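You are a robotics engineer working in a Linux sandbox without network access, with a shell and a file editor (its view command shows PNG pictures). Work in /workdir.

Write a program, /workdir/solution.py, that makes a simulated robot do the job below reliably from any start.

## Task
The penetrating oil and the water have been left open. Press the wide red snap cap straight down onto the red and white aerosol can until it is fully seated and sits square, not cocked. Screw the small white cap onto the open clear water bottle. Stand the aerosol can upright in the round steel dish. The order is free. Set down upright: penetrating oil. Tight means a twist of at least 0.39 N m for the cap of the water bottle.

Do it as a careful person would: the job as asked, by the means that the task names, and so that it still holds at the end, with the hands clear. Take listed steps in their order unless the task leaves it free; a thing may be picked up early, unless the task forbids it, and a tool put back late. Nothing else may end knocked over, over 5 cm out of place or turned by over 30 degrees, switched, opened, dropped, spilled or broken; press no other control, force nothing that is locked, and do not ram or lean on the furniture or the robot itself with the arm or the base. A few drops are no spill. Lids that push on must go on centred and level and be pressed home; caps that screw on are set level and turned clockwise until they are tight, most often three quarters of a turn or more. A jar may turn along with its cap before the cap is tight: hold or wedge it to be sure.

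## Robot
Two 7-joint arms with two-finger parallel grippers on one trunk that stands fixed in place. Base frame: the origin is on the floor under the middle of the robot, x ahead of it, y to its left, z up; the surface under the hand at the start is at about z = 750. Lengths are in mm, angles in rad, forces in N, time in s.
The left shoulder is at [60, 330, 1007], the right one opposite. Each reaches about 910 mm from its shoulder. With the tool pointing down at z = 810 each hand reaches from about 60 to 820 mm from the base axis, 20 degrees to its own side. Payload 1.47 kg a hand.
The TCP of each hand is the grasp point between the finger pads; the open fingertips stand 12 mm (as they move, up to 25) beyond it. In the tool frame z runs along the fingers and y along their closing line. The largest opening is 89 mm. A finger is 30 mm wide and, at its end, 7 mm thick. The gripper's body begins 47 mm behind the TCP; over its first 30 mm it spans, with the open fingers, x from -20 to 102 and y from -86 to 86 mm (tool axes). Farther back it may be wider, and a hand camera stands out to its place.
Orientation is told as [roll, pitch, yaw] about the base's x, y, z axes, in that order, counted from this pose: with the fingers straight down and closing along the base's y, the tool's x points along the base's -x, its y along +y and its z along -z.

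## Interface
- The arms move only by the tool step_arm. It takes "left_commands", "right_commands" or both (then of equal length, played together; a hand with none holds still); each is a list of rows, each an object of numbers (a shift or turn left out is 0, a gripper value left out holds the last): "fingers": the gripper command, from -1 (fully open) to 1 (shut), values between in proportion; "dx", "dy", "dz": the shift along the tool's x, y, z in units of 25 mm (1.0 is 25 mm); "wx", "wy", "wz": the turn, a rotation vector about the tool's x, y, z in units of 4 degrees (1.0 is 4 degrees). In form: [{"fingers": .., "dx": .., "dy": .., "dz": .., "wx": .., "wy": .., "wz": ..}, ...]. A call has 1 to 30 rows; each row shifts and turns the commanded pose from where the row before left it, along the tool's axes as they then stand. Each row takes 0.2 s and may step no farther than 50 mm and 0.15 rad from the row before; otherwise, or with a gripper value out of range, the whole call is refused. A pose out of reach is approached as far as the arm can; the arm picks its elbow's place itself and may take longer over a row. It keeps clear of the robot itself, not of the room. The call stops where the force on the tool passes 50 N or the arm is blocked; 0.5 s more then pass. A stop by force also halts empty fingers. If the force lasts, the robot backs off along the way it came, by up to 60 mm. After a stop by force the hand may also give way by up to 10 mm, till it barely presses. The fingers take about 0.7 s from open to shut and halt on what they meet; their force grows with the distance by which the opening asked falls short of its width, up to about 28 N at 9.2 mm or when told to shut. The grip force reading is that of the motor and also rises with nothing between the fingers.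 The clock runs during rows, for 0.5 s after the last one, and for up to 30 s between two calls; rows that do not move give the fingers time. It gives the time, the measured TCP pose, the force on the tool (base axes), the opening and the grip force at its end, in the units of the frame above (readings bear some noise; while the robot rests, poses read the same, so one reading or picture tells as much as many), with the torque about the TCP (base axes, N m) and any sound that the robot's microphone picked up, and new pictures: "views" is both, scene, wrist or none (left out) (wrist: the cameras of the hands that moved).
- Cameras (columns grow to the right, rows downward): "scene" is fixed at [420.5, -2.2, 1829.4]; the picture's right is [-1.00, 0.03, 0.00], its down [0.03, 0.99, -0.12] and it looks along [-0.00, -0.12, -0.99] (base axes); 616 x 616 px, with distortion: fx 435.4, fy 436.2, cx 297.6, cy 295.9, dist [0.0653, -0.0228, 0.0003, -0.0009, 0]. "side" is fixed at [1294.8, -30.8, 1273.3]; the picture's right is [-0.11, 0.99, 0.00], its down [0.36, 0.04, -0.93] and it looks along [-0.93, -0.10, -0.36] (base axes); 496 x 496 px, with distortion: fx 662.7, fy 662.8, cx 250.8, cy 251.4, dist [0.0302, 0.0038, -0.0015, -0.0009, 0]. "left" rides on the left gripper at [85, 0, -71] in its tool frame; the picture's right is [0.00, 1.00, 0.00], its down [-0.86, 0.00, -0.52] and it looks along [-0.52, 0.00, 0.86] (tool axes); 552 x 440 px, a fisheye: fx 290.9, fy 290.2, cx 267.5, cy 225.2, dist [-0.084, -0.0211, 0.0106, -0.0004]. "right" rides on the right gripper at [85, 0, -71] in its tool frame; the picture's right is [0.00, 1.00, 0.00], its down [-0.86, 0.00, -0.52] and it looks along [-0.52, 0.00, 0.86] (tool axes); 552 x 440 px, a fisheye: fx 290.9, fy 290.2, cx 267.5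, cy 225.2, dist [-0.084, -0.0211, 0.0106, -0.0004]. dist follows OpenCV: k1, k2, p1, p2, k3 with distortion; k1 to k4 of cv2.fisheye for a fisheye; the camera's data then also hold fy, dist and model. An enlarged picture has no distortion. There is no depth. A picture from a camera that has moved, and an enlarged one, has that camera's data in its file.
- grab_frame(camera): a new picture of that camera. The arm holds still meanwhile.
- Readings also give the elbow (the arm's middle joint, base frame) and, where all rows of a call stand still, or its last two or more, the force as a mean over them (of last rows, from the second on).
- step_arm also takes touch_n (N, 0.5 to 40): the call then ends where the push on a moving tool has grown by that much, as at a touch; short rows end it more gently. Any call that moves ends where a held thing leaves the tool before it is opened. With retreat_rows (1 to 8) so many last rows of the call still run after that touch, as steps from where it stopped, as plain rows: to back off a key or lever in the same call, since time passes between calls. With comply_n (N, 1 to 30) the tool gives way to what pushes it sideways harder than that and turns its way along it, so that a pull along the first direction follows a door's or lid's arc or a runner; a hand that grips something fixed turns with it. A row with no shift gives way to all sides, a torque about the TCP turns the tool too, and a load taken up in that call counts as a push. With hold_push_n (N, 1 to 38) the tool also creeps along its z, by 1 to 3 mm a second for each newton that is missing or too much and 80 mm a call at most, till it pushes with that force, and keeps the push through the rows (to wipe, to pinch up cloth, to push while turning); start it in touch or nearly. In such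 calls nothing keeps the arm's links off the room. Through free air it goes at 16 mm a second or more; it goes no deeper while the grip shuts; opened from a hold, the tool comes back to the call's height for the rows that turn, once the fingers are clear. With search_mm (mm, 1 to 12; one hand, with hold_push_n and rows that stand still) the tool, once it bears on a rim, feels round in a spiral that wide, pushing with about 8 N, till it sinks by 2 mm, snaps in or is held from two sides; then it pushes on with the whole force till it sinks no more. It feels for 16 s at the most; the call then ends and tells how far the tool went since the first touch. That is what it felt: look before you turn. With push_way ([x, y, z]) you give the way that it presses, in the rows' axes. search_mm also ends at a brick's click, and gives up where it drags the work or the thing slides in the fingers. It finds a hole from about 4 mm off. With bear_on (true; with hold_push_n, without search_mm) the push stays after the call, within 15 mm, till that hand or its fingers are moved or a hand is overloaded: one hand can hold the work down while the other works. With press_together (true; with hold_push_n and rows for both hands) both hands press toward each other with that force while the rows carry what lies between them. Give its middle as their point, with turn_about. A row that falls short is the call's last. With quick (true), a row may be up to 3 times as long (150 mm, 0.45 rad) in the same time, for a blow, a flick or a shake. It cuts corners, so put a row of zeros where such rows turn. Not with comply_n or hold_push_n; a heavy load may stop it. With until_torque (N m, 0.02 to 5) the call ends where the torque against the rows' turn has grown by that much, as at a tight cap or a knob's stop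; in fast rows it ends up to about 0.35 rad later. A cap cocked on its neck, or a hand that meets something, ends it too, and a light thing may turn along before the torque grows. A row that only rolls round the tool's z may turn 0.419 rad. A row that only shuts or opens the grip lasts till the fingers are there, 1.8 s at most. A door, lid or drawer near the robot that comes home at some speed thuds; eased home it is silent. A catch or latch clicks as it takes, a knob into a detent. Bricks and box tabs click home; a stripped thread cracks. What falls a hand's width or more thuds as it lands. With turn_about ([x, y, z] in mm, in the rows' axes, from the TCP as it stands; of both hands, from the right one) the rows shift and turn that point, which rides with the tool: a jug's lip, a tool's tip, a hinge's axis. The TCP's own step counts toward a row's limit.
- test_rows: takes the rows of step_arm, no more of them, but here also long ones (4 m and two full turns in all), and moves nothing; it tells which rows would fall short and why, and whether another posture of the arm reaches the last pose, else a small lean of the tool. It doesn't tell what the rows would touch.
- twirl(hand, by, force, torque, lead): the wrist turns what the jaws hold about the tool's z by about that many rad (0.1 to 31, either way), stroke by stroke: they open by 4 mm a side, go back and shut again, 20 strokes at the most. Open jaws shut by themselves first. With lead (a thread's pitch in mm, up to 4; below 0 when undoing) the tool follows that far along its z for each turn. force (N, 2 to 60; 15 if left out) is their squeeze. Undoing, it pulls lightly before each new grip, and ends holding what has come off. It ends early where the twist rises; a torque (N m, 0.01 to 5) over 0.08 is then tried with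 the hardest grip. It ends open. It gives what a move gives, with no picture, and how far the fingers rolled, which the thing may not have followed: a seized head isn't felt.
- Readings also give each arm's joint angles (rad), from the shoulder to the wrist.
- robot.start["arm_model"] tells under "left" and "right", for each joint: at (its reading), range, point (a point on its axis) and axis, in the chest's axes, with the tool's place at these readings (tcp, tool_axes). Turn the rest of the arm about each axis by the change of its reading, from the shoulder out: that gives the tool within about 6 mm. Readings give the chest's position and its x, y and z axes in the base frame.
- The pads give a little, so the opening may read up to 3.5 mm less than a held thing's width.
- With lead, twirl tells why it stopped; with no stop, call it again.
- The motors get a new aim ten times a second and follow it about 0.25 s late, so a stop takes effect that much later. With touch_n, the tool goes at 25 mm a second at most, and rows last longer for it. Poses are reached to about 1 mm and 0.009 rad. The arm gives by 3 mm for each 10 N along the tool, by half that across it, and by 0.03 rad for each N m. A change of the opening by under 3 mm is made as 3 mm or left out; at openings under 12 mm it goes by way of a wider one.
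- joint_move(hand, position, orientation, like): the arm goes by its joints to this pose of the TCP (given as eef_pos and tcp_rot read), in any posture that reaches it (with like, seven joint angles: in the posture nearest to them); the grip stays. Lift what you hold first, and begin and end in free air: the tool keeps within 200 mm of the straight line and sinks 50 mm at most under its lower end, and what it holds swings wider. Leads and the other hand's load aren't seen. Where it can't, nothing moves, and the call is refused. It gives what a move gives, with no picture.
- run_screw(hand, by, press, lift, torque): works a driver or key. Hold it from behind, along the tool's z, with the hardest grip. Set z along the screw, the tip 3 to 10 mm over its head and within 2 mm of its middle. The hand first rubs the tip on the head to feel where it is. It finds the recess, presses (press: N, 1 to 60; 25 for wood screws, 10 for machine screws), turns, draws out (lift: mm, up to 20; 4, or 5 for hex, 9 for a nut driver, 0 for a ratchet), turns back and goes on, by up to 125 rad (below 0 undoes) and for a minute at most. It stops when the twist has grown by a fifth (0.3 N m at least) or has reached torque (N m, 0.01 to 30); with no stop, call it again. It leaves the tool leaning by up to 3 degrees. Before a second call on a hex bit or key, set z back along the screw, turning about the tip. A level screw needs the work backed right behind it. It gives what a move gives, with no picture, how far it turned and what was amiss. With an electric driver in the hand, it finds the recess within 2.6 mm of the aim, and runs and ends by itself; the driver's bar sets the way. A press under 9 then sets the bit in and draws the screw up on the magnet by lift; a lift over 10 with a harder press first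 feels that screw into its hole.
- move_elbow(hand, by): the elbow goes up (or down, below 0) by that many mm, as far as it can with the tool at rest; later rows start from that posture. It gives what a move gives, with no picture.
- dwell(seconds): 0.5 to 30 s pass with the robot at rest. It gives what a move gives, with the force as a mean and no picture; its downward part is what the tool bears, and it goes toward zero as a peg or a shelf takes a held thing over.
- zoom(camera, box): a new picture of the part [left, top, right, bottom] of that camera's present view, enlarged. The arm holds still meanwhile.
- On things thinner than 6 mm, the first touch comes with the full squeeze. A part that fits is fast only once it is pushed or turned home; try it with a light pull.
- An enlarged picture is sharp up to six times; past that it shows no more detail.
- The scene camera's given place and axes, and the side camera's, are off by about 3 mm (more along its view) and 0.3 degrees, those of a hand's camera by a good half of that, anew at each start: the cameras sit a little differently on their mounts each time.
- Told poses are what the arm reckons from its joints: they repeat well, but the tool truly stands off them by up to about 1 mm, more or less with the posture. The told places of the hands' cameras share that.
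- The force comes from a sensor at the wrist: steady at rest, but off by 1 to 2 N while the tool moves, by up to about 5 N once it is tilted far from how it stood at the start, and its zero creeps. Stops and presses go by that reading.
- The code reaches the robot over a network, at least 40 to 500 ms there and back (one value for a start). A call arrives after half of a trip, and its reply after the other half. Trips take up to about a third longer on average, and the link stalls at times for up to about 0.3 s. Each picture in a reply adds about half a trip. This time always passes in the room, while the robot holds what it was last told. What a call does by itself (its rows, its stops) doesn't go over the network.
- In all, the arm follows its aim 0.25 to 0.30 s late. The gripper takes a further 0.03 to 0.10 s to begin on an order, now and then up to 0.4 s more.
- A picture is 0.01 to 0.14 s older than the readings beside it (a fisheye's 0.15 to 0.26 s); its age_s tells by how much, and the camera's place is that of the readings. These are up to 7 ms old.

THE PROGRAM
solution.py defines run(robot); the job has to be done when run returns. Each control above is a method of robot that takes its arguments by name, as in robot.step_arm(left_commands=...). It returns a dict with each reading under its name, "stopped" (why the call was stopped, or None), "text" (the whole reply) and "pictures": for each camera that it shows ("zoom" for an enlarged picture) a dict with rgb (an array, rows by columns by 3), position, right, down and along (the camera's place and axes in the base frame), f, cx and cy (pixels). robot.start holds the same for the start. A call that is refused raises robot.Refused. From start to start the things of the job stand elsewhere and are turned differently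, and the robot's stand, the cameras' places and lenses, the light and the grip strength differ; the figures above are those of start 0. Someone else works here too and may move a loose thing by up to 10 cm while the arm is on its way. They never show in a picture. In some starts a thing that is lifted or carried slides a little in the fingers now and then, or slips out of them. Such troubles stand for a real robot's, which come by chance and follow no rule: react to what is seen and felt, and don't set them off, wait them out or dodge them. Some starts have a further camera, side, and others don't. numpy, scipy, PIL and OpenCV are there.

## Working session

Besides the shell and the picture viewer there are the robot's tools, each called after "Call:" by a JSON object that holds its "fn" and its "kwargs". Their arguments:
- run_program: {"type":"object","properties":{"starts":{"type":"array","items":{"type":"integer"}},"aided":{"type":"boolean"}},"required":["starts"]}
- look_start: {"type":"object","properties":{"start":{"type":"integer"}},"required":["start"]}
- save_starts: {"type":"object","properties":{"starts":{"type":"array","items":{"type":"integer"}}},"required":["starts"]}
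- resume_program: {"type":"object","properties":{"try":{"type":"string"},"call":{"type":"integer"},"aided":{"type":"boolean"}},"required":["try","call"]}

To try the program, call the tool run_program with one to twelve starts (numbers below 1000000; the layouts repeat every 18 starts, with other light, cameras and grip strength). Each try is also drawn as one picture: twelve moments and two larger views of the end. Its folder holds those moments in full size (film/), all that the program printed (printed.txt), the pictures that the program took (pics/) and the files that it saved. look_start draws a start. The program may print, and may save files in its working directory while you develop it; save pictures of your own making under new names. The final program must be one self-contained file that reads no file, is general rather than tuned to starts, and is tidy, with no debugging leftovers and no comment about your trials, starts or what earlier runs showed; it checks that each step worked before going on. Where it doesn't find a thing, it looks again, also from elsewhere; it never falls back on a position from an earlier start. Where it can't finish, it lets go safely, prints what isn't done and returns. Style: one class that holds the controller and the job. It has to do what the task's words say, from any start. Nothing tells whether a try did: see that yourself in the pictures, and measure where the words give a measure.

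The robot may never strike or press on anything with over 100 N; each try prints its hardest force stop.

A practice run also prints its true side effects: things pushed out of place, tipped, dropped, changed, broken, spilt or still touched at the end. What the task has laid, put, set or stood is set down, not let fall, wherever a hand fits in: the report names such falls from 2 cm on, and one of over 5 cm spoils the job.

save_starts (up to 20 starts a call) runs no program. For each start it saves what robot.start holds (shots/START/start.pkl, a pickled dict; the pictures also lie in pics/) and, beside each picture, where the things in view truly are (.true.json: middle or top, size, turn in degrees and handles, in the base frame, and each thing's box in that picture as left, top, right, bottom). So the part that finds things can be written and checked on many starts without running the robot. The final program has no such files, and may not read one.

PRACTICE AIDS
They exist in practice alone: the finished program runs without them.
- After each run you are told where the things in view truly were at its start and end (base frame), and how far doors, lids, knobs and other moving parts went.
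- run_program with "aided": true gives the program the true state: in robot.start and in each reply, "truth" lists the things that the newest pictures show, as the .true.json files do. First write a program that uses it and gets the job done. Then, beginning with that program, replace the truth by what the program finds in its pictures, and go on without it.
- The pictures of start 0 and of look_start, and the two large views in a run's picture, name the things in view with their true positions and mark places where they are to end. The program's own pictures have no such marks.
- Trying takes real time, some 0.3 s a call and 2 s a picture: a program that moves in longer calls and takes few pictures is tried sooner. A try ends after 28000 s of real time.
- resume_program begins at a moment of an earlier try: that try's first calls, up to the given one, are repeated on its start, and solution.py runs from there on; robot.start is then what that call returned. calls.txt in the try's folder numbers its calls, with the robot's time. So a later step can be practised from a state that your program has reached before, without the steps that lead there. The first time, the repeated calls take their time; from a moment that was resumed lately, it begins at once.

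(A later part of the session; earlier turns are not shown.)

Call:
{"fn": "resume_program", "kwargs": {"try": "046_start265", "call": 171, "aided": true}}

```text
start 265: the program ran to its end; ended at 322 s after 11 calls; force stops 0; side effects: nipple dish was pushed out of place; picture: runs/047_start265/film.png
truly, at the start (base frame, mm): penetrating oil can middle [678.0, 9.0, 831.0], turned 100.0 degrees; bottle of water middle [507.0, 304.0, 844.0], turned -168.0 degrees; nipple dish top [413.0, -32.0, 764.0], turned -67.0 degrees; steel parts dish middle [413.0, -32.0, 771.0], turned -67.0 degrees; cap of the water bottle middle [560.0, 30.0, 758.0], turned -90.0 degrees; lid middle [620.0, -90.0, 773.0], turned -90.0 degrees; spoke 4 anticlockwise of the valve hole middle [728.0, 417.0, 867.0], turned to -0.0 degrees (shut 0.0, open 25.0); spoke 5 anticlockwise of the valve hole middle [724.0, 392.0, 842.0], turned to 0.0 degrees (shut 0.0, open 25.0); spoke 6 anticlockwise of the valve hole middle [756.0, 359.0, 867.0], turned to -0.0 degrees (shut 0.0, open 25.0); spoke 3 anticlockwise of the valve hole middle [721.0, 408.0, 842.0], turned to -0.0 degrees (shut 0.0, open 25.0); spoke 2 anticlockwise of the valve hole middle [727.0, 433.0, 862.0], turned to -0.0 degrees (shut 0.0, open 25.0); spoke 8 anticlockwise of the valve hole middle [769.0, 349.0, 868.0], turned to 0.0 degrees (shut 0.0, open 25.0)
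truly, at the end (base frame, mm): penetrating oil can middle [430.0, -9.0, 837.0], turned -162.0 degrees; bottle of water middle [506.0, 307.0, 844.0], turned -163.0 degrees; nipple dish top [372.0, -76.0, 764.0], turned -69.0 degrees; lid middle [410.0, -31.0, 903.0], turned 6.0 degrees; steel parts dish middle [372.0, -76.0, 771.0], turned -69.0 degrees; cap of the water bottle middle [506.0, 307.0, 934.0], turned 6.0 degrees; spanner middle [635.0, -250.0, 754.0], turned -78.0 degrees; axle nut middle [740.0, -185.0, 754.0], turned -90.0 degrees
truly, parts that move: spoke 4 anticlockwise of the valve hole turns from 0 (shut) to 25 (open) degrees: -0 at the start, -0 to -0 on the way, -0 at the end; spoke 5 anticlockwise of the valve hole turns from 0 (shut) to 25 (open) degrees: 0 at the start, 0 to 0 on the way, 0 at the end; spoke 6 anticlockwise of the valve hole turns from 0 (shut) to 25 (open) degrees: -0 at the start, -0 to -0 on the way, -0 at the end; spoke 3 anticlockwise of the valve hole turns from 0 (shut) to 25 (open) degrees: -0 at the start, -0 to -0 on the way, -0 at the end; spoke 2 anticlockwise of the valve hole turns from 0 (shut) to 25 (open) degrees: -0 at the start, -0 to -0 on the way, -0 at the end; spoke 8 anticlockwise of the valve hole turns from 0 (shut) to 25 (open) degrees: 0 at the start, 0 to 0 on the way, 0 at the end; spoke 7 anticlockwise of the valve hole turns from 0 (shut) to 25 (open) degrees: 0 at the start, 0 to 0 on the way, 0 at the end; kitchen scale tare button slides from 0 (shut) to 2 (open) mm: -0 at the start, -0 to -0 on the way, -0 at the end
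radial 1 clear 10 at 40 step 8 -> can dist 28 z 837 tilt 24 w 53.6 hand 0 dish moved 60 False
```

```bash
cd /workdir; wc -l dev/job.py; ls runs | tail -5
```

```text
1274 dev/job.py
046_start266
046_start267
046_start268
046_start269
047_start265
```

```bash
cd /workdir; sed -n 1,520p dev/job.py
```

```text
"""Cap the water bottle, snap the lid onto the oil can and stand the can in the dish.

The job is a loop: survey the table, do one step, check it, clear the hands.  A step that goes wrong
raises RuntimeError; the hands then let go safely and the next survey shows what is left to do.

Lengths are in mm, angles in rad, forces in N.  A tool pose is (x, y, z, heading, tilt): the fingers lean
by the tilt from straight down toward the heading and always close along a level line.
"""
from types import SimpleNamespace

import cv2
import numpy as np
from scipy import ndimage
from scipy.spatial.transform import Rotation

HANDS = ('left', 'right')
TABLE = 750.0
UP = np.array([0.0, 0.0, 1.0])
RISE = np.array([0.0, 0.0, 1.0, 0.0, 0.0])
SPIN = np.array([0.0, 0.0, 0.0, 1.0, 0.0])
TOOL_DOWN = np.diag([-1.0, 1.0, -1.0])
OPEN = 89.0
CELL = 4.0
TABLE_GRID = np.stack(np.mgrid[120:1100:CELL, -640:640:CELL, TABLE:TABLE + 1], -1)[:, :, 0]

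# Each thing as steps of (radius, height of the step's top) from its foot up.
PROFILES = {
    'can': ((32.5, 136), (17, 161)),
    'lid': ((33, 45.5),),
    'capped can': ((33, 176),),
    'bottle': ((31, 145), (22, 165), (16, 188)),
    'cap': ((16, 16),),
    'capped bottle': ((31, 145), (22, 165), (16, 192)),
    'dish': ((75, 42),),
}
# The parts, and what each ends up in.
PARTS = {'cap': 'capped bottle', 'bottle': 'capped bottle', 'lid': 'capped can', 'can': 'capped can', 'dish': 'dish'}
# Height over the support's foot at which a thing's foot rests on it.
SEATS = {'can': 131.0, 'bottle': 179.0, 'dish': 14.0}
# How far off the middle of its seat, and how high over it, a thing may come to rest.
PLAY = {'can': (6, 7), 'bottle': (8, 4.5), 'dish': (18, 14)}
# Grasps of an upright thing: tilt in degrees, TCP height over the foot, TCP setback from the axis, cost.
GRASPS = {
    'cap': ((0, 29.5, 0, 0), (22, 32, 0, 1), (40, 32.5, 0, 2), (-22, 32, 0, 1.5), (-33, 32.5, 0, 2.5)),
    'lid': ((35, 31, 0, 0), (20, 31, 0, 1), (50, 32, 0, 0.7), (0, 31, 0, 2), (-25, 31, 0, 4)),
    'can': ((0, 122, 0, 2), (65, 90, 7, 0), (78, 86, 4, 0.5)),
    'capped can': ((0, 136, 0, 0), (65, 92, 7, 0), (78, 88, 4, 0.5)),
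    'bottle': ((-68, 112, -5, 0), (-58, 122, -9, 1), (-78, 118, -3, 0.5)),
    'capped bottle': ((-68, 112, -5, 0), (-58, 122, -9, 1), (-78, 118, -3, 0.5)),
}
# Quarter turns about the closing line that stand up a fallen thing: first and last tilt in degrees.
TUMBLES = {'cap': ((-33, 57), (57, -33)), 'lid': ((-33, 57), (57, -33)),
           'can': ((-25, 65), (25, -65)), 'capped can': ((-25, 65), (25, -65))}
# Colour cues: weights on the change of log red, green and blue across an outline; a single one takes any change.
RED, WHITE, PALE, LIGHT = (2.2, -3.2, 1.0), (-0.5, 0, 2.2), (-2.5, 0, 2.5), (0.7, 0.8, 0.9)
DARK, EDGE, FAINT = (-0.7, -0.3, 0), 1.4, 6.0
# What a thing shows, as cones: heights of the ends, radii there, cue, how far in the cue holds, weight.
LOOKS = {
    'can': ((0, 121, 32.5, 32.5, EDGE, 3, 3), (156, 160, 8, 8, LIGHT, 5, 2), (149, 149, 16, 16, EDGE, 1.5, 1)),
    'lid': ((0, 46, 32.5, 31, RED, 4, 1),),
    'capped can': ((133, 177, 32, 31, RED, 5, 2), (0, 125, 32.5, 32.5, EDGE, 3, 1)),
    'bottle': ((172, 173, 16, 16, WHITE, 1.5, 2), (173, 173, 12.5, 12.5, WHITE, -1.5, 2), (0, 136, 31, 31, PALE, 6, 1)),
    'cap': ((0, 16, 16, 16, WHITE, 11, 1),),
    'capped bottle': ((173, 192, 16, 16, WHITE, 11, 3), (0, 136, 31, 31, PALE, 6, 1)),
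    'dish': ((42, 42, 75, 75, PALE, 25, 1), (42, 42, 75, 75, LIGHT, 1.5, 1)),
}
HELD_LOOKS = {
    'cap': ((0, 15.5, 15.7, 15.7, FAINT, 1, 1), (15.5, 15.5, 15.3, 15.3, FAINT, 1, 1)),
    'bottle': ((172, 173, 16, 16, LIGHT, 1.5, 1), (173, 173, 12.5, 12.5, LIGHT, -1.5, 1)),
    'lid': ((0, 46, 32.5, 31, RED, 20, 1),),
    'capped can': ((132, 176, 32, 30, RED, 10, 1), (0, 121, 32.5, 32.5, EDGE, 3, 1)),
}
# The least match at which a thing counts as seen.
SEEN = {'can': 0.56, 'lid': 0.66, 'capped can': 0.51, 'bottle': 0.5, 'cap': 0.75, 'capped bottle': 0.6, 'dish': 0.38}
# The corners of an open finger's outline as the hand camera sees it, in tool axes.
FINGER = np.array([(-15.7, 45.2, -22), (-15.7, 45.3, 11.7), (12.3, 45, 11), (14.3, 47.2, 11.2), (14.3, 52.3, 10.8),
                   (14.3, 53.8, -25)])
# From the middle of the can's dome, round which a loose lid can roll, to the lid's centre.
DOME_TO_LID = 37.0
THREAD_PITCH = 3.5
TIGHT, TIGHT_ENOUGH = 0.55, 0.45
LID_PRESS, CAP_PUSH = 40.0, 6.0
# Newtons for each mm by which the hand is held off its commanded place.
STIFFNESS = 1.6
# Steps for a row with a load: so slow that the hand halts before it could drag a slipped can over.
GENTLY = {'step': 12.0, 'turn': 0.06}
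ROUNDS, FAILURES = 40, 8


class Job:
    """The controller and the job."""

    def __init__(self, robot):
        self.robot = robot
        self.now = robot.start
        self.pictures = {}
        self.mounts = {hand: SimpleNamespace(centre=np.zeros(3), score=0.35) for hand in HANDS}
        self.scene_error, self.anchored = np.zeros(3), False
        self.random = np.random.default_rng(0)
        self.arms = {hand: self.arm_model(hand) for hand in HANDS}
        self.aim = {hand: self.tool(hand) for hand in HANDS}
        self.things, self.earlier = {}, {}
        self.clearing = None
        self.load = None
        self.turned = 0.0
        self.snapped = False
        self.tight = False
        for hand in HANDS:
            self.calibrate(hand, robot.start['pictures'][hand])

    # ------------------------------------------------------------------ geometry

    @staticmethod
    def bearing(heading):
        """Level unit vectors."""
        return np.stack([np.cos(heading), np.sin(heading), np.zeros_like(heading)], -1)

    def frame(self, pose):
        """The tool's axes, as columns, at these poses."""
        ahead, tilt = self.bearing(pose[..., 3]), pose[..., 4:5]
        x = np.cos(tilt) * ahead + np.sin(tilt) * UP
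        z = np.sin(tilt) * ahead - np.cos(tilt) * UP
        return np.stack([x, np.cross(z, x), z], -1)

    @staticmethod
    def between(path, step, turn):
        """The paths (..., poses, 5) with poses filled in, at most a step and a turn apart."""
        filled = [path[..., :1, :]]
        for i in range(path.shape[-2] - 1):
            first, change = path[..., i:i + 1, :], np.diff(path[..., i:i + 2, :], axis=-2)
            need = max(np.linalg.norm(change[..., :3], axis=-1).max() / step,
                       np.linalg.norm(change[..., 3:], axis=-1).max() / turn)
            count = int(np.ceil(need - 1e-6))
            filled.append(first + change * np.linspace(0, 1, count + 1)[1:, None])
        return np.concatenate(filled, -2)

    @staticmethod
    def size(name):
        """A thing's radius and height."""
        return PROFILES[name][0][0], PROFILES[name][-1][1]

    def rest_height(self, name, axis):
        """How high a thing's centre is over what it stands or lies on."""
        radius, height = self.size(name)
        return height / 2 if abs(axis[2]) > 0.7 else radius

    def foot(self, name):
        """The place under a thing's centre on which it rests."""
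        return self.things[name].centre - UP * self.rest_height(name, self.things[name].axis)

    def upright(self, name):
        return self.things[name].axis[2] > 0.9

    def lying(self, name):
        return abs(self.things[name].axis[2]) < 0.7

    def base(self, name):
        """What a thing rests on, unless that is the table."""
        height = self.foot(name)[2] - TABLE if name in self.things else 0
        return next((other for other in ('can', 'dish') if abs(height - SEATS[other]) < 5), None)

    def need(self, *names):
        for name in names:
            if name not in self.things:
                raise RuntimeError(f'the {name} is nowhere to be seen')

    # ------------------------------------------------------------------ kinematics

    def arm_model(self, hand):
        model = self.now['arm_model'][hand]
        chest, axes = np.array(self.now['chest position']), np.array(self.now['chest axes'])
        points = np.array(model['point']) @ axes + chest
        lines = np.array(model['axis']) @ axes
        low, high = np.array(model['range']).T
        return SimpleNamespace(
            at=np.array(model['at']), low=low, high=high, points=points, shoulder=points[1],
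            lines=lines / np.linalg.norm(lines, axis=1, keepdims=True),
            tcp=np.array(model['tcp']) @ axes + chest, frame=(np.array(model['tool_axes']) @ axes).T)

    def forward(self, hand, postures):
        """Tool places and axes, joint places and axes, and Jacobians for many postures."""
        arm = self.arms[hand]
        turn, shift = np.tile(np.eye(3), (len(postures), 1, 1)), np.zeros((len(postures), 3))
        points, lines = [], []
        for point, line, angle in zip(arm.points, arm.lines, (postures - arm.at).T):
            points.append(turn @ point + shift)
            lines.append(turn @ line)
            turn = turn @ Rotation.from_rotvec(np.outer(angle, line)).as_matrix()
            shift = points[-1] - turn @ point
        tcp, points, lines = turn @ arm.tcp + shift, np.stack(points, 1), np.stack(lines, 1)
        jacobian = np.concatenate([np.cross(lines, tcp[:, None] - points) / 300, lines], 2).swapaxes(1, 2)
        return SimpleNamespace(tcp=tcp, frame=turn @ arm.frame, points=points, lines=lines, jacobian=jacobian)

    def inverse(self, hand, poses, postures, rounds):
        """Walk the postures to the poses by least joint motion, as the arm does; tell which arrived."""
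        arm, frames = self.arms[hand], self.frame(poses)
        for _ in range(rounds):
            state = self.forward(hand, postures)
            trace = np.einsum('nij,nij->n', state.frame, frames)
            twist = np.cross(state.frame, frames, axis=1).sum(2) / np.sqrt(np.maximum(1 + trace, 1e-4))[:, None]
            error = np.hstack([(poses[:, :3] - state.tcp) / 300, twist])
            miss = np.linalg.norm(error, axis=1, keepdims=True)
            error *= 0.5 / np.maximum(miss, 0.5)
            across = state.jacobian.swapaxes(1, 2)
            step = across @ np.linalg.solve(state.jacobian @ across + 1e-3 * np.eye(6), error[..., None])
            postures = np.clip(postures + step[..., 0], arm.low, arm.high)
        return postures, miss[:, 0] < 0.006

    # ------------------------------------------------------------------ clearances

    @staticmethod
    def fingertip(width):
        """How far beyond the TCP the fingers end at an opening."""
        return 25.5 - 13.5 * (width / OPEN) ** 2.8

    def hand_balls(self, width):
        """The hand as balls (x, y, z, radius) in tool axes: 8 for the fingers, then the body, the wrist last."""
        side, tip = width / 2, self.fingertip(width)
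        finger = np.array([(7, side + 4, tip - 8, 10), (-7, side + 4, tip - 8, 10),
                           (0, side + 7, tip - 28, 16), (0, side + 15, tip - 50, 14)])
        pair = np.array([(0, 42 + 0.4 * width, -35 - 0.35 * width, 12), (0, 30, -68, 24),
                         (0, 22, -95, 31), (0, 10, -130, 38)])
        middle = [(0, 0, -68, 24), (-42, 0, -91, 22), (-42, 0, -109, 22), (92, 0, -83, 24), (60, 0, -108, 14),
                  (0, 0, -170, 42), (0, 0, -210, 40), (0, 0, -245, 40)]
        mirror = (1, -1, 1, 1)
        return np.vstack([finger, finger * mirror, pair, pair * mirror, middle])

    @staticmethod
    def placed(balls, places, frames):
        """Balls given in tool axes, in the base frame for each tool place."""
        centres = balls[..., :3] @ frames.swapaxes(-1, -2) + places[..., None, :]
        return np.concatenate([centres, np.broadcast_to(balls[..., 3:], centres.shape[:-1] + (1,))], -1)

    @staticmethod
    def arm_balls(state):
        """The upper arm (4 balls), the forearm (6) and the wrist (2) for each posture."""
        shoulder, elbow, wrist = state.points[:, 1], state.points[:, 3], state.points[:, 5]
        back = state.lines[:, 4] * np.sign(np.sum((elbow - wrist) * state.lines[:, 4], 1, keepdims=True))
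        balls = [(shoulder + (elbow - shoulder) * part, 62) for part in (0, 0.33, 0.66, 1)]
        balls += [(wrist + back * length, 55) for length in (342, 275, 205, 155, 100, 50)]
        balls += [(wrist + state.lines[:, 5] * side, 45) for side in (-25, 25)]
        return np.stack([np.c_[centre, np.full(len(centre), radius)] for centre, radius in balls], 1)

    def body_balls(self, hand, posture):
        state = self.forward(hand, np.atleast_2d(posture))
        return np.hstack([self.arm_balls(state), self.placed(self.hand_balls(OPEN), state.tcp, state.frame)])

    def posts(self, skip):
        """The things as upright cylinders (x, y, radius, top)."""
        posts = [(0, 0, 40, 2000)]
        for name, thing in self.things.items():
            if name in skip:
                continue
            radius, height = self.size(name)
            if self.lying(name):
                posts += [(*(thing.centre + thing.axis * along)[:2], 1.2 * radius, TABLE + 2 * radius)
                          for along in np.linspace(-0.35, 0.35, 4) * height]
            else:
                posts += [(*thing.centre[:2], step, self.foot(name)[2] + top) for step, top in PROFILES[name]]
        return posts

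    @staticmethod
    def ramp(value, easy, least):
        """No cost from easy up, rising to 6 at the least value allowed."""
        return np.where(value < least, np.inf, 6 * (np.maximum(easy - value, 0) / (easy - least)) ** 2)

    def room_cost(self, balls, skip=(), easy=40):
        """The cost of each set of balls for its nearness to the things and for passing low over clutter."""
        x, y, z, radius = np.moveaxis(balls.reshape(len(balls), -1, 4), -1, 0).astype(np.float32)
        gap = np.full(len(balls), np.inf)
        for post_x, post_y, post_radius, top in self.posts(skip):
            out, over = np.hypot(x - post_x, y - post_y) - post_radius, z - top
            distance = np.where((out > 0) & (over > 0), np.hypot(out, over), np.maximum(out, over))
            gap = np.minimum(gap, (distance - radius).min(1))
        within = np.clip((radius + 15 - self.free_room(x, y)) / 40, 0, 1)
        low = np.clip((TABLE + 220 - z + radius) / 150, 0, 1)
        return self.ramp(gap, easy, 8) + 5 * (within * low).max(1) + 15 * (within * low).mean(1)

    @staticmethod
    def ball_gap(balls, others):
        """The least gap between each set of balls (postures, balls, 4) and the other balls."""
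        gap = np.full(len(balls), np.inf)
        for other in np.moveaxis(others, -2, 0):
            other = other[..., None, :]
            distance = np.linalg.norm(balls[..., :3] - other[..., :3], axis=-1) - balls[..., 3] - other[..., 3]
            gap = np.minimum(gap, distance.min(1))
        return gap

    def posture_cost(self, hand, postures, others, steered=True):
        """The cost of postures for strain and for nearness to the room, the own body and the other arm."""
        arm, state = self.arms[hand], self.forward(hand, postures)
        links, tool = self.arm_balls(state), self.placed(self.hand_balls(OPEN), state.tcp, state.frame)
        moving = np.hstack([links[:, 4:], tool[:, 8:]])
        column = np.array([(*(arm.shoulder - UP * depth), 70) for depth in (0, 80, 160, 240)])
        own = np.minimum(self.ball_gap(moving[:, 3:], column), self.ball_gap(tool[:, :-3], links[:, :8]))
        slack = np.minimum(postures - arm.low, arm.high - postures).min(1)
        agility = np.linalg.eigvalsh(state.jacobian @ state.jacobian.swapaxes(1, 2))[:, 0].clip(0) ** 0.5
        strain = (self.ramp(slack, 0.55, 0.15) + self.ramp(agility, 0.24, 0.09)
                  + self.ramp(state.points[:, 3, 2] - arm.shoulder[2], 200, 40)) if steered else 0
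        return (strain + self.ramp(own, 70, 20)
                + self.ramp(self.ball_gap(np.hstack([links, tool]), others), 60, 12)
                + self.ramp((moving[..., 2] - moving[..., 3]).min(1) - TABLE, 30, 8)
                + self.room_cost(links[:, 2:], easy=80))

    def sweep_cost(self, paths, balls, skip):
        """The room cost of balls, given in tool axes, along each path."""
        poses = self.between(paths, 45, 0.4)
        return self.room_cost(self.placed(balls, poses[..., :3], self.frame(poses)), skip)

    # ------------------------------------------------------------------ planning

    def other_arm(self, hand):
        other = HANDS[hand == 'left']
        return self.body_balls(other, self.joints(other))[0]

    def choose(self, hand, paths, costs, others=None):
        """Of many tool paths, the cheapest that the arm can follow, with the postures along it; or None."""
        arm = self.arms[hand]
        others = self.other_arm(hand) if others is None else others
        wrist = paths[..., :3] - 247 * self.frame(paths)[..., 2]
        stretch = np.linalg.norm(wrist - arm.shoulder, axis=-1)
        rough = costs + self.ramp(-stretch.max(1), -600, -720) + self.ramp(stretch.min(1), 300, 150)
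        index = np.argsort(rough)[:min(120, np.isfinite(rough).sum())].repeat(6)
        if not len(index):
            return None
        poses = self.between(paths[index], 90, 0.45)
        postures = self.random.uniform((-1.5, -0.5, -1, 1.2, -2.3, -0.8, -2.5), (1.5, 0.5, 1, 1.9, 2.3, 1.7, 2.5),
                                       (len(index), 7))
        worst, trail = np.zeros(len(index)), np.zeros(poses.shape[:2] + (7,))
        for i in range(poses.shape[1]):
            alive = np.flatnonzero(np.isfinite(worst))
            if not len(alive):
                return None
            postures[alive], arrived = self.inverse(hand, poses[alive, i], postures[alive], 5 if i else 30)
            cost = np.where(arrived, self.posture_cost(hand, postures[alive], others), np.inf)
            worst[alive], trail[:, i] = np.maximum(worst[alive], cost), postures
        total = costs[index] + worst + 0.25 * np.linalg.norm(trail[:, 0] - self.joints(hand), axis=1)
        best = total.argmin()
        if not np.isfinite(total[best]):
            return None
        return SimpleNamespace(hand=hand, path=paths[index[best]], postures=trail[best], cost=total[best])

    @staticmethod
    def cheapest(plans):
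        return min((plan for plan in plans if plan), key=lambda plan: plan.cost, default=None)

    def headings(self, name, count):
        """Random headings at which the fingers close across a thing's axis."""
        if self.lying(name):
            return np.arctan2(*self.things[name].axis[1::-1]) + self.random.choice((0, np.pi), count)
        return self.random.uniform(-np.pi, np.pi, count)

    def grasps(self, name, count, steep=False):
        """Random grasp poses for a thing, and their costs."""
        styles = GRASPS[name][:1] if steep else GRASPS[name]
        if self.lying(name):
            styles = [(tilt, max(self.size(name)[0] + 8, 33), 0, 0) for tilt in (0, 25)]
        tilt, height, setback, cost = self.random.choice(styles, count).T
        heading = self.headings(name, count)
        places = self.foot(name) + np.outer(height, UP) - setback[:, None] * self.bearing(heading)
        return np.c_[places, heading, np.radians(tilt)], cost

    def opening(self, name):
        return min(OPEN, 2 * self.size(name)[0] + 24)

    def load_balls(self, name, grasps):
        """The thing's surface as small balls in the tool axes of each grasp."""
        foot, top = np.split(self.rings(name, self.things[name], 0)[::2], 2)
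        points = np.vstack([foot, (foot + top) / 2, top])
        local = (points - grasps[:, None, :3]) @ self.frame(grasps)
        return np.concatenate([local, np.zeros(local.shape[:2] + (1,))], -1)[:, None]

    def plan_carry(self, name, grasps, goals, lifts, costs, support=None, aside=0.0, hands=HANDS, others=None):
        """The best way to carry a thing from one of the grasps to its goal pose, at its lift over the grasp.

        The path's poses: entry, hover, grasp, lifted, raised, beside the goal, over it, goal, exit.
        """
        hover = grasps.copy()
        hover[:, 2] = self.things[name].centre[2] + self.rest_height(name, self.things[name].axis) + 55
        over = goals.copy()
        over[:, 2] = grasps[:, 2] + lifts
        beside = over - aside * np.c_[self.bearing(over[:, 3]), np.zeros((len(over), 2))]
        lifted = grasps + np.minimum(lifts, 30)[:, None] * RISE
        lean = self.random.choice((0, 0.5), len(grasps)) * (lifts > 100)
        raised = grasps + lifts[:, None] * RISE
        raised += lean[:, None] * (beside - raised)
        entry, leave = raised.copy(), goals.copy()
        entry[:, 2] = np.maximum(hover[:, 2], TABLE + 200)
        entry[:, 4] = grasps[:, 4]
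        leave[:, 2] = np.maximum(goals[:, 2] + hover[:, 2] - grasps[:, 2], TABLE + 200)
        paths = np.stack([entry, hover, grasps, lifted, raised, beside, over, goals, leave], 1)
        hand, base = self.hand_balls(self.opening(name)), self.base(name)
        costs = (costs + np.linalg.norm(np.diff(paths[:, 2:8, :3], axis=1), axis=2).sum(1) / 150
                 + 0.5 * np.abs(goals[:, 3] - grasps[:, 3])
                 + np.max([self.sweep_cost(paths[:, :5], hand, [name, base]),
                           self.sweep_cost(paths[:, 4:7], hand, [name]),
                           self.sweep_cost(paths[:, 6:], hand, [name, support])], 0)
                 + self.sweep_cost(paths[:, 4 if base else 3:7], self.load_balls(name, grasps), [name]) / 3)
        plan = self.cheapest(self.choose(hand, paths, costs, others) for hand in hands)
        if plan:
            plan.name, plan.thing = name, self.things[name]
        return plan

    def moved_grasps(self, name, grasps, feet, turn=None):
        """The poses that the grasps have when the thing rests on these feet, turned as given or at random."""
        turn = self.random.uniform(-1.3, 1.3, len(grasps)) if turn is None else np.full(len(grasps), turn)
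        offsets = Rotation.from_rotvec(np.outer(turn, UP)).apply(grasps[:, :3] - self.foot(name))
        return np.c_[feet + offsets, grasps[:, 3] + turn, grasps[:, 4]]

    def plan_onto(self, name, support, aside, steep, **options):
        """The best way to set a thing on its support."""
        grasps, costs = self.grasps(name, 700, steep)
        goals = self.moved_grasps(name, grasps, self.foot(support) + SEATS[support] * UP)
        lift = self.foot(support)[2] + self.size(support)[1] + 20 - self.foot(name)[2]
        lifts = np.full(len(grasps), max(lift, 20))
        return self.plan_carry(name, grasps, goals, lifts, costs, support, aside, **options)

    def free_spots(self, name, count, wish):
        """Random bare spots on the table for a thing, and their costs; wish gives a further cost of places."""
        centres = np.array([thing.centre for thing in self.things.values()])
        low, high = centres.min(0) + (50, -120, 0), centres.max(0) + (60, 120, 0)
        spots = self.random.uniform(low, high, (4000, 3)) * (1, 1, 0) + TABLE * UP
        radius = self.size(name)[0]
        costs = wish(spots) + self.ramp(self.free_room(spots[:, 0], spots[:, 1]) - radius, 50, 12)
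        for other in self.things:
            if other != name:
                gap = self.far(spots, other) - radius - self.size(other)[0]
                costs += self.ramp(gap, 130 if self.size(other)[1] > 100 else 45, 20)
        best = self.random.choice(np.argsort(costs)[:150], count)
        return spots[best], costs[best]

    def far(self, spots, name):
        """How far places are from a thing."""
        return np.hypot(*(spots - self.things[name].centre)[..., :2].T)

    def reach_cost(self, spots, hands=HANDS):
        """The cost of places for being hard to reach from straight above."""
        reach = np.min([np.hypot(*(spots - self.arms[hand].shoulder)[:, :2].T) for hand in hands], 0)
        return self.ramp(-reach, -520, -640)

    def plan_shift(self, name, wish, turn=None):
        """The best way to set a thing on a bare spot."""
        grasps, costs = self.grasps(name, 1500)
        spots, spot_costs = self.free_spots(name, len(grasps), wish)
        lifts = self.random.choice((18, 18, 65, 205), len(grasps))
        goals = self.moved_grasps(name, grasps, spots, turn)
        return self.plan_carry(name, grasps, goals, lifts, costs + spot_costs + lifts / 25)

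    def plan_tumble(self, name):
        """The best way to turn a fallen thing a quarter turn toward upright, the fingertips clear of the table."""
        thing, count, (radius, height) = self.things[name], 1500, self.size(name)
        first, last = np.radians(self.random.choice(TUMBLES[name], count).T)
        heading = self.random.uniform(-np.pi, np.pi, count)
        if self.lying(name):
            heading = np.arctan2(*thing.axis[1::-1]) + np.pi * (last < first)
        before = self.rest_height(name, thing.axis)
        after = radius + height / 2 - before
        spots, costs = self.free_spots(name, count, lambda spots: self.reach_cost(spots) + self.far(spots, name) / 40)
        grasps = np.c_[np.tile(thing.centre, (count, 1)), heading, first]
        goals = np.c_[spots + after * UP, heading + self.random.uniform(-3, 3, count), last]
        offset = 0
        for poses, room in ((grasps, before - 2), (goals, after - 1.5)):
            up = self.frame(poses)[:, 2]
            sag = 15 * np.abs(up[:, :1]) - self.fingertip(2 * radius) * up[:, 2:]
            offset = offset + up * np.maximum(sag - room, 8)
        for poses in (grasps, goals):
            poses[:, :3] += np.einsum('nij,nj->ni', self.frame(poses), offset)
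        lifts = np.hypot(radius, height / 2) + 12 - before + self.random.choice((0, 45), count)
        return self.plan_carry(name, grasps, goals, lifts, costs + lifts / 25)

    def plan_stand_up(self, name):
        """A quarter turn of a fallen thing, or else a shift, after which it stands or can be turned further."""
        for turn in (None, None, 0, 1.5, -1.5, 0.75, -0.75, 2.3, -2.3, 3):
            plan = self.plan_tumble(name) if turn is None else self.plan_shift(name, self.reach_cost, turn)
            if plan:
                self.things[name] = self.carried(plan, plan.path[7, :3], self.frame(plan.path[7]))
                promising = self.upright(name) or self.plan_tumble(name)
                self.things[name] = plan.thing
                if promising:
                    return plan
        return None

    def plan_hold(self, name, turner, holder):
        """Plans for one hand to watch and turn over the bottle's neck and for the other to hold the bottle."""
        foot = self.foot(name)
        outward = np.arctan2(*(foot - self.arms[turner].shoulder)[1::-1])
        turns = [(265, 1.57), (265, -1.57), (207, -1.57), (207, 1.57)]
        path = np.array([(*(foot + height * UP), outward + turn, 0) for height, turn in turns])
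        watch = self.choose(turner, np.tile(path, (8, 1, 1)), np.zeros(8))
        if not watch:
            return None
        grasps, costs = self.grasps(name, 400)
        ready = grasps + 85 * np.c_[self.bearing(grasps[:, 3]), np.zeros((len(grasps), 2))]
        paths = np.stack([ready + 150 * RISE, ready, grasps], 1)
        costs = costs + self.sweep_cost(paths, self.hand_balls(OPEN), [name])
        if 'cap' in self.things:
            column = np.array([(*(self.things['cap'].centre + height * UP), 55) for height in range(40, 260, 50)])
            tool = self.placed(self.hand_balls(OPEN), grasps[:, :3], self.frame(grasps))
            costs += self.ramp(self.ball_gap(tool, column), 70, 10)
        turning = self.body_balls(turner, watch.postures[::3])
        hold = self.choose(holder, paths, costs, turning[:, list(range(12)) + [-3, -2, -1]].reshape(-1, 4))
        if not hold:
            return None
        plan = SimpleNamespace(watch=watch, hold=hold, carry=None, cost=watch.cost + hold.cost)
        if 'cap' in self.things:
            holding = self.body_balls(holder, hold.postures[-1])[0]
            plan.carry = self.plan_onto('cap', 'bottle', 15, True, hands=[turner], others=holding)
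            plan.cost += plan.carry.cost if plan.carry else np.inf
        return plan

    # ------------------------------------------------------------------ moving

    def joints(self, hand):
        return np.array(self.now[hand + '_joint angles'])

    def tool(self, hand):
        """The measured place and axes of the tool."""
        turn = Rotation.from_euler('xyz', self.now[hand + '_tcp_rot']).as_matrix()
        return np.array(self.now[hand + '_eef_pos']), turn @ TOOL_DOWN
```

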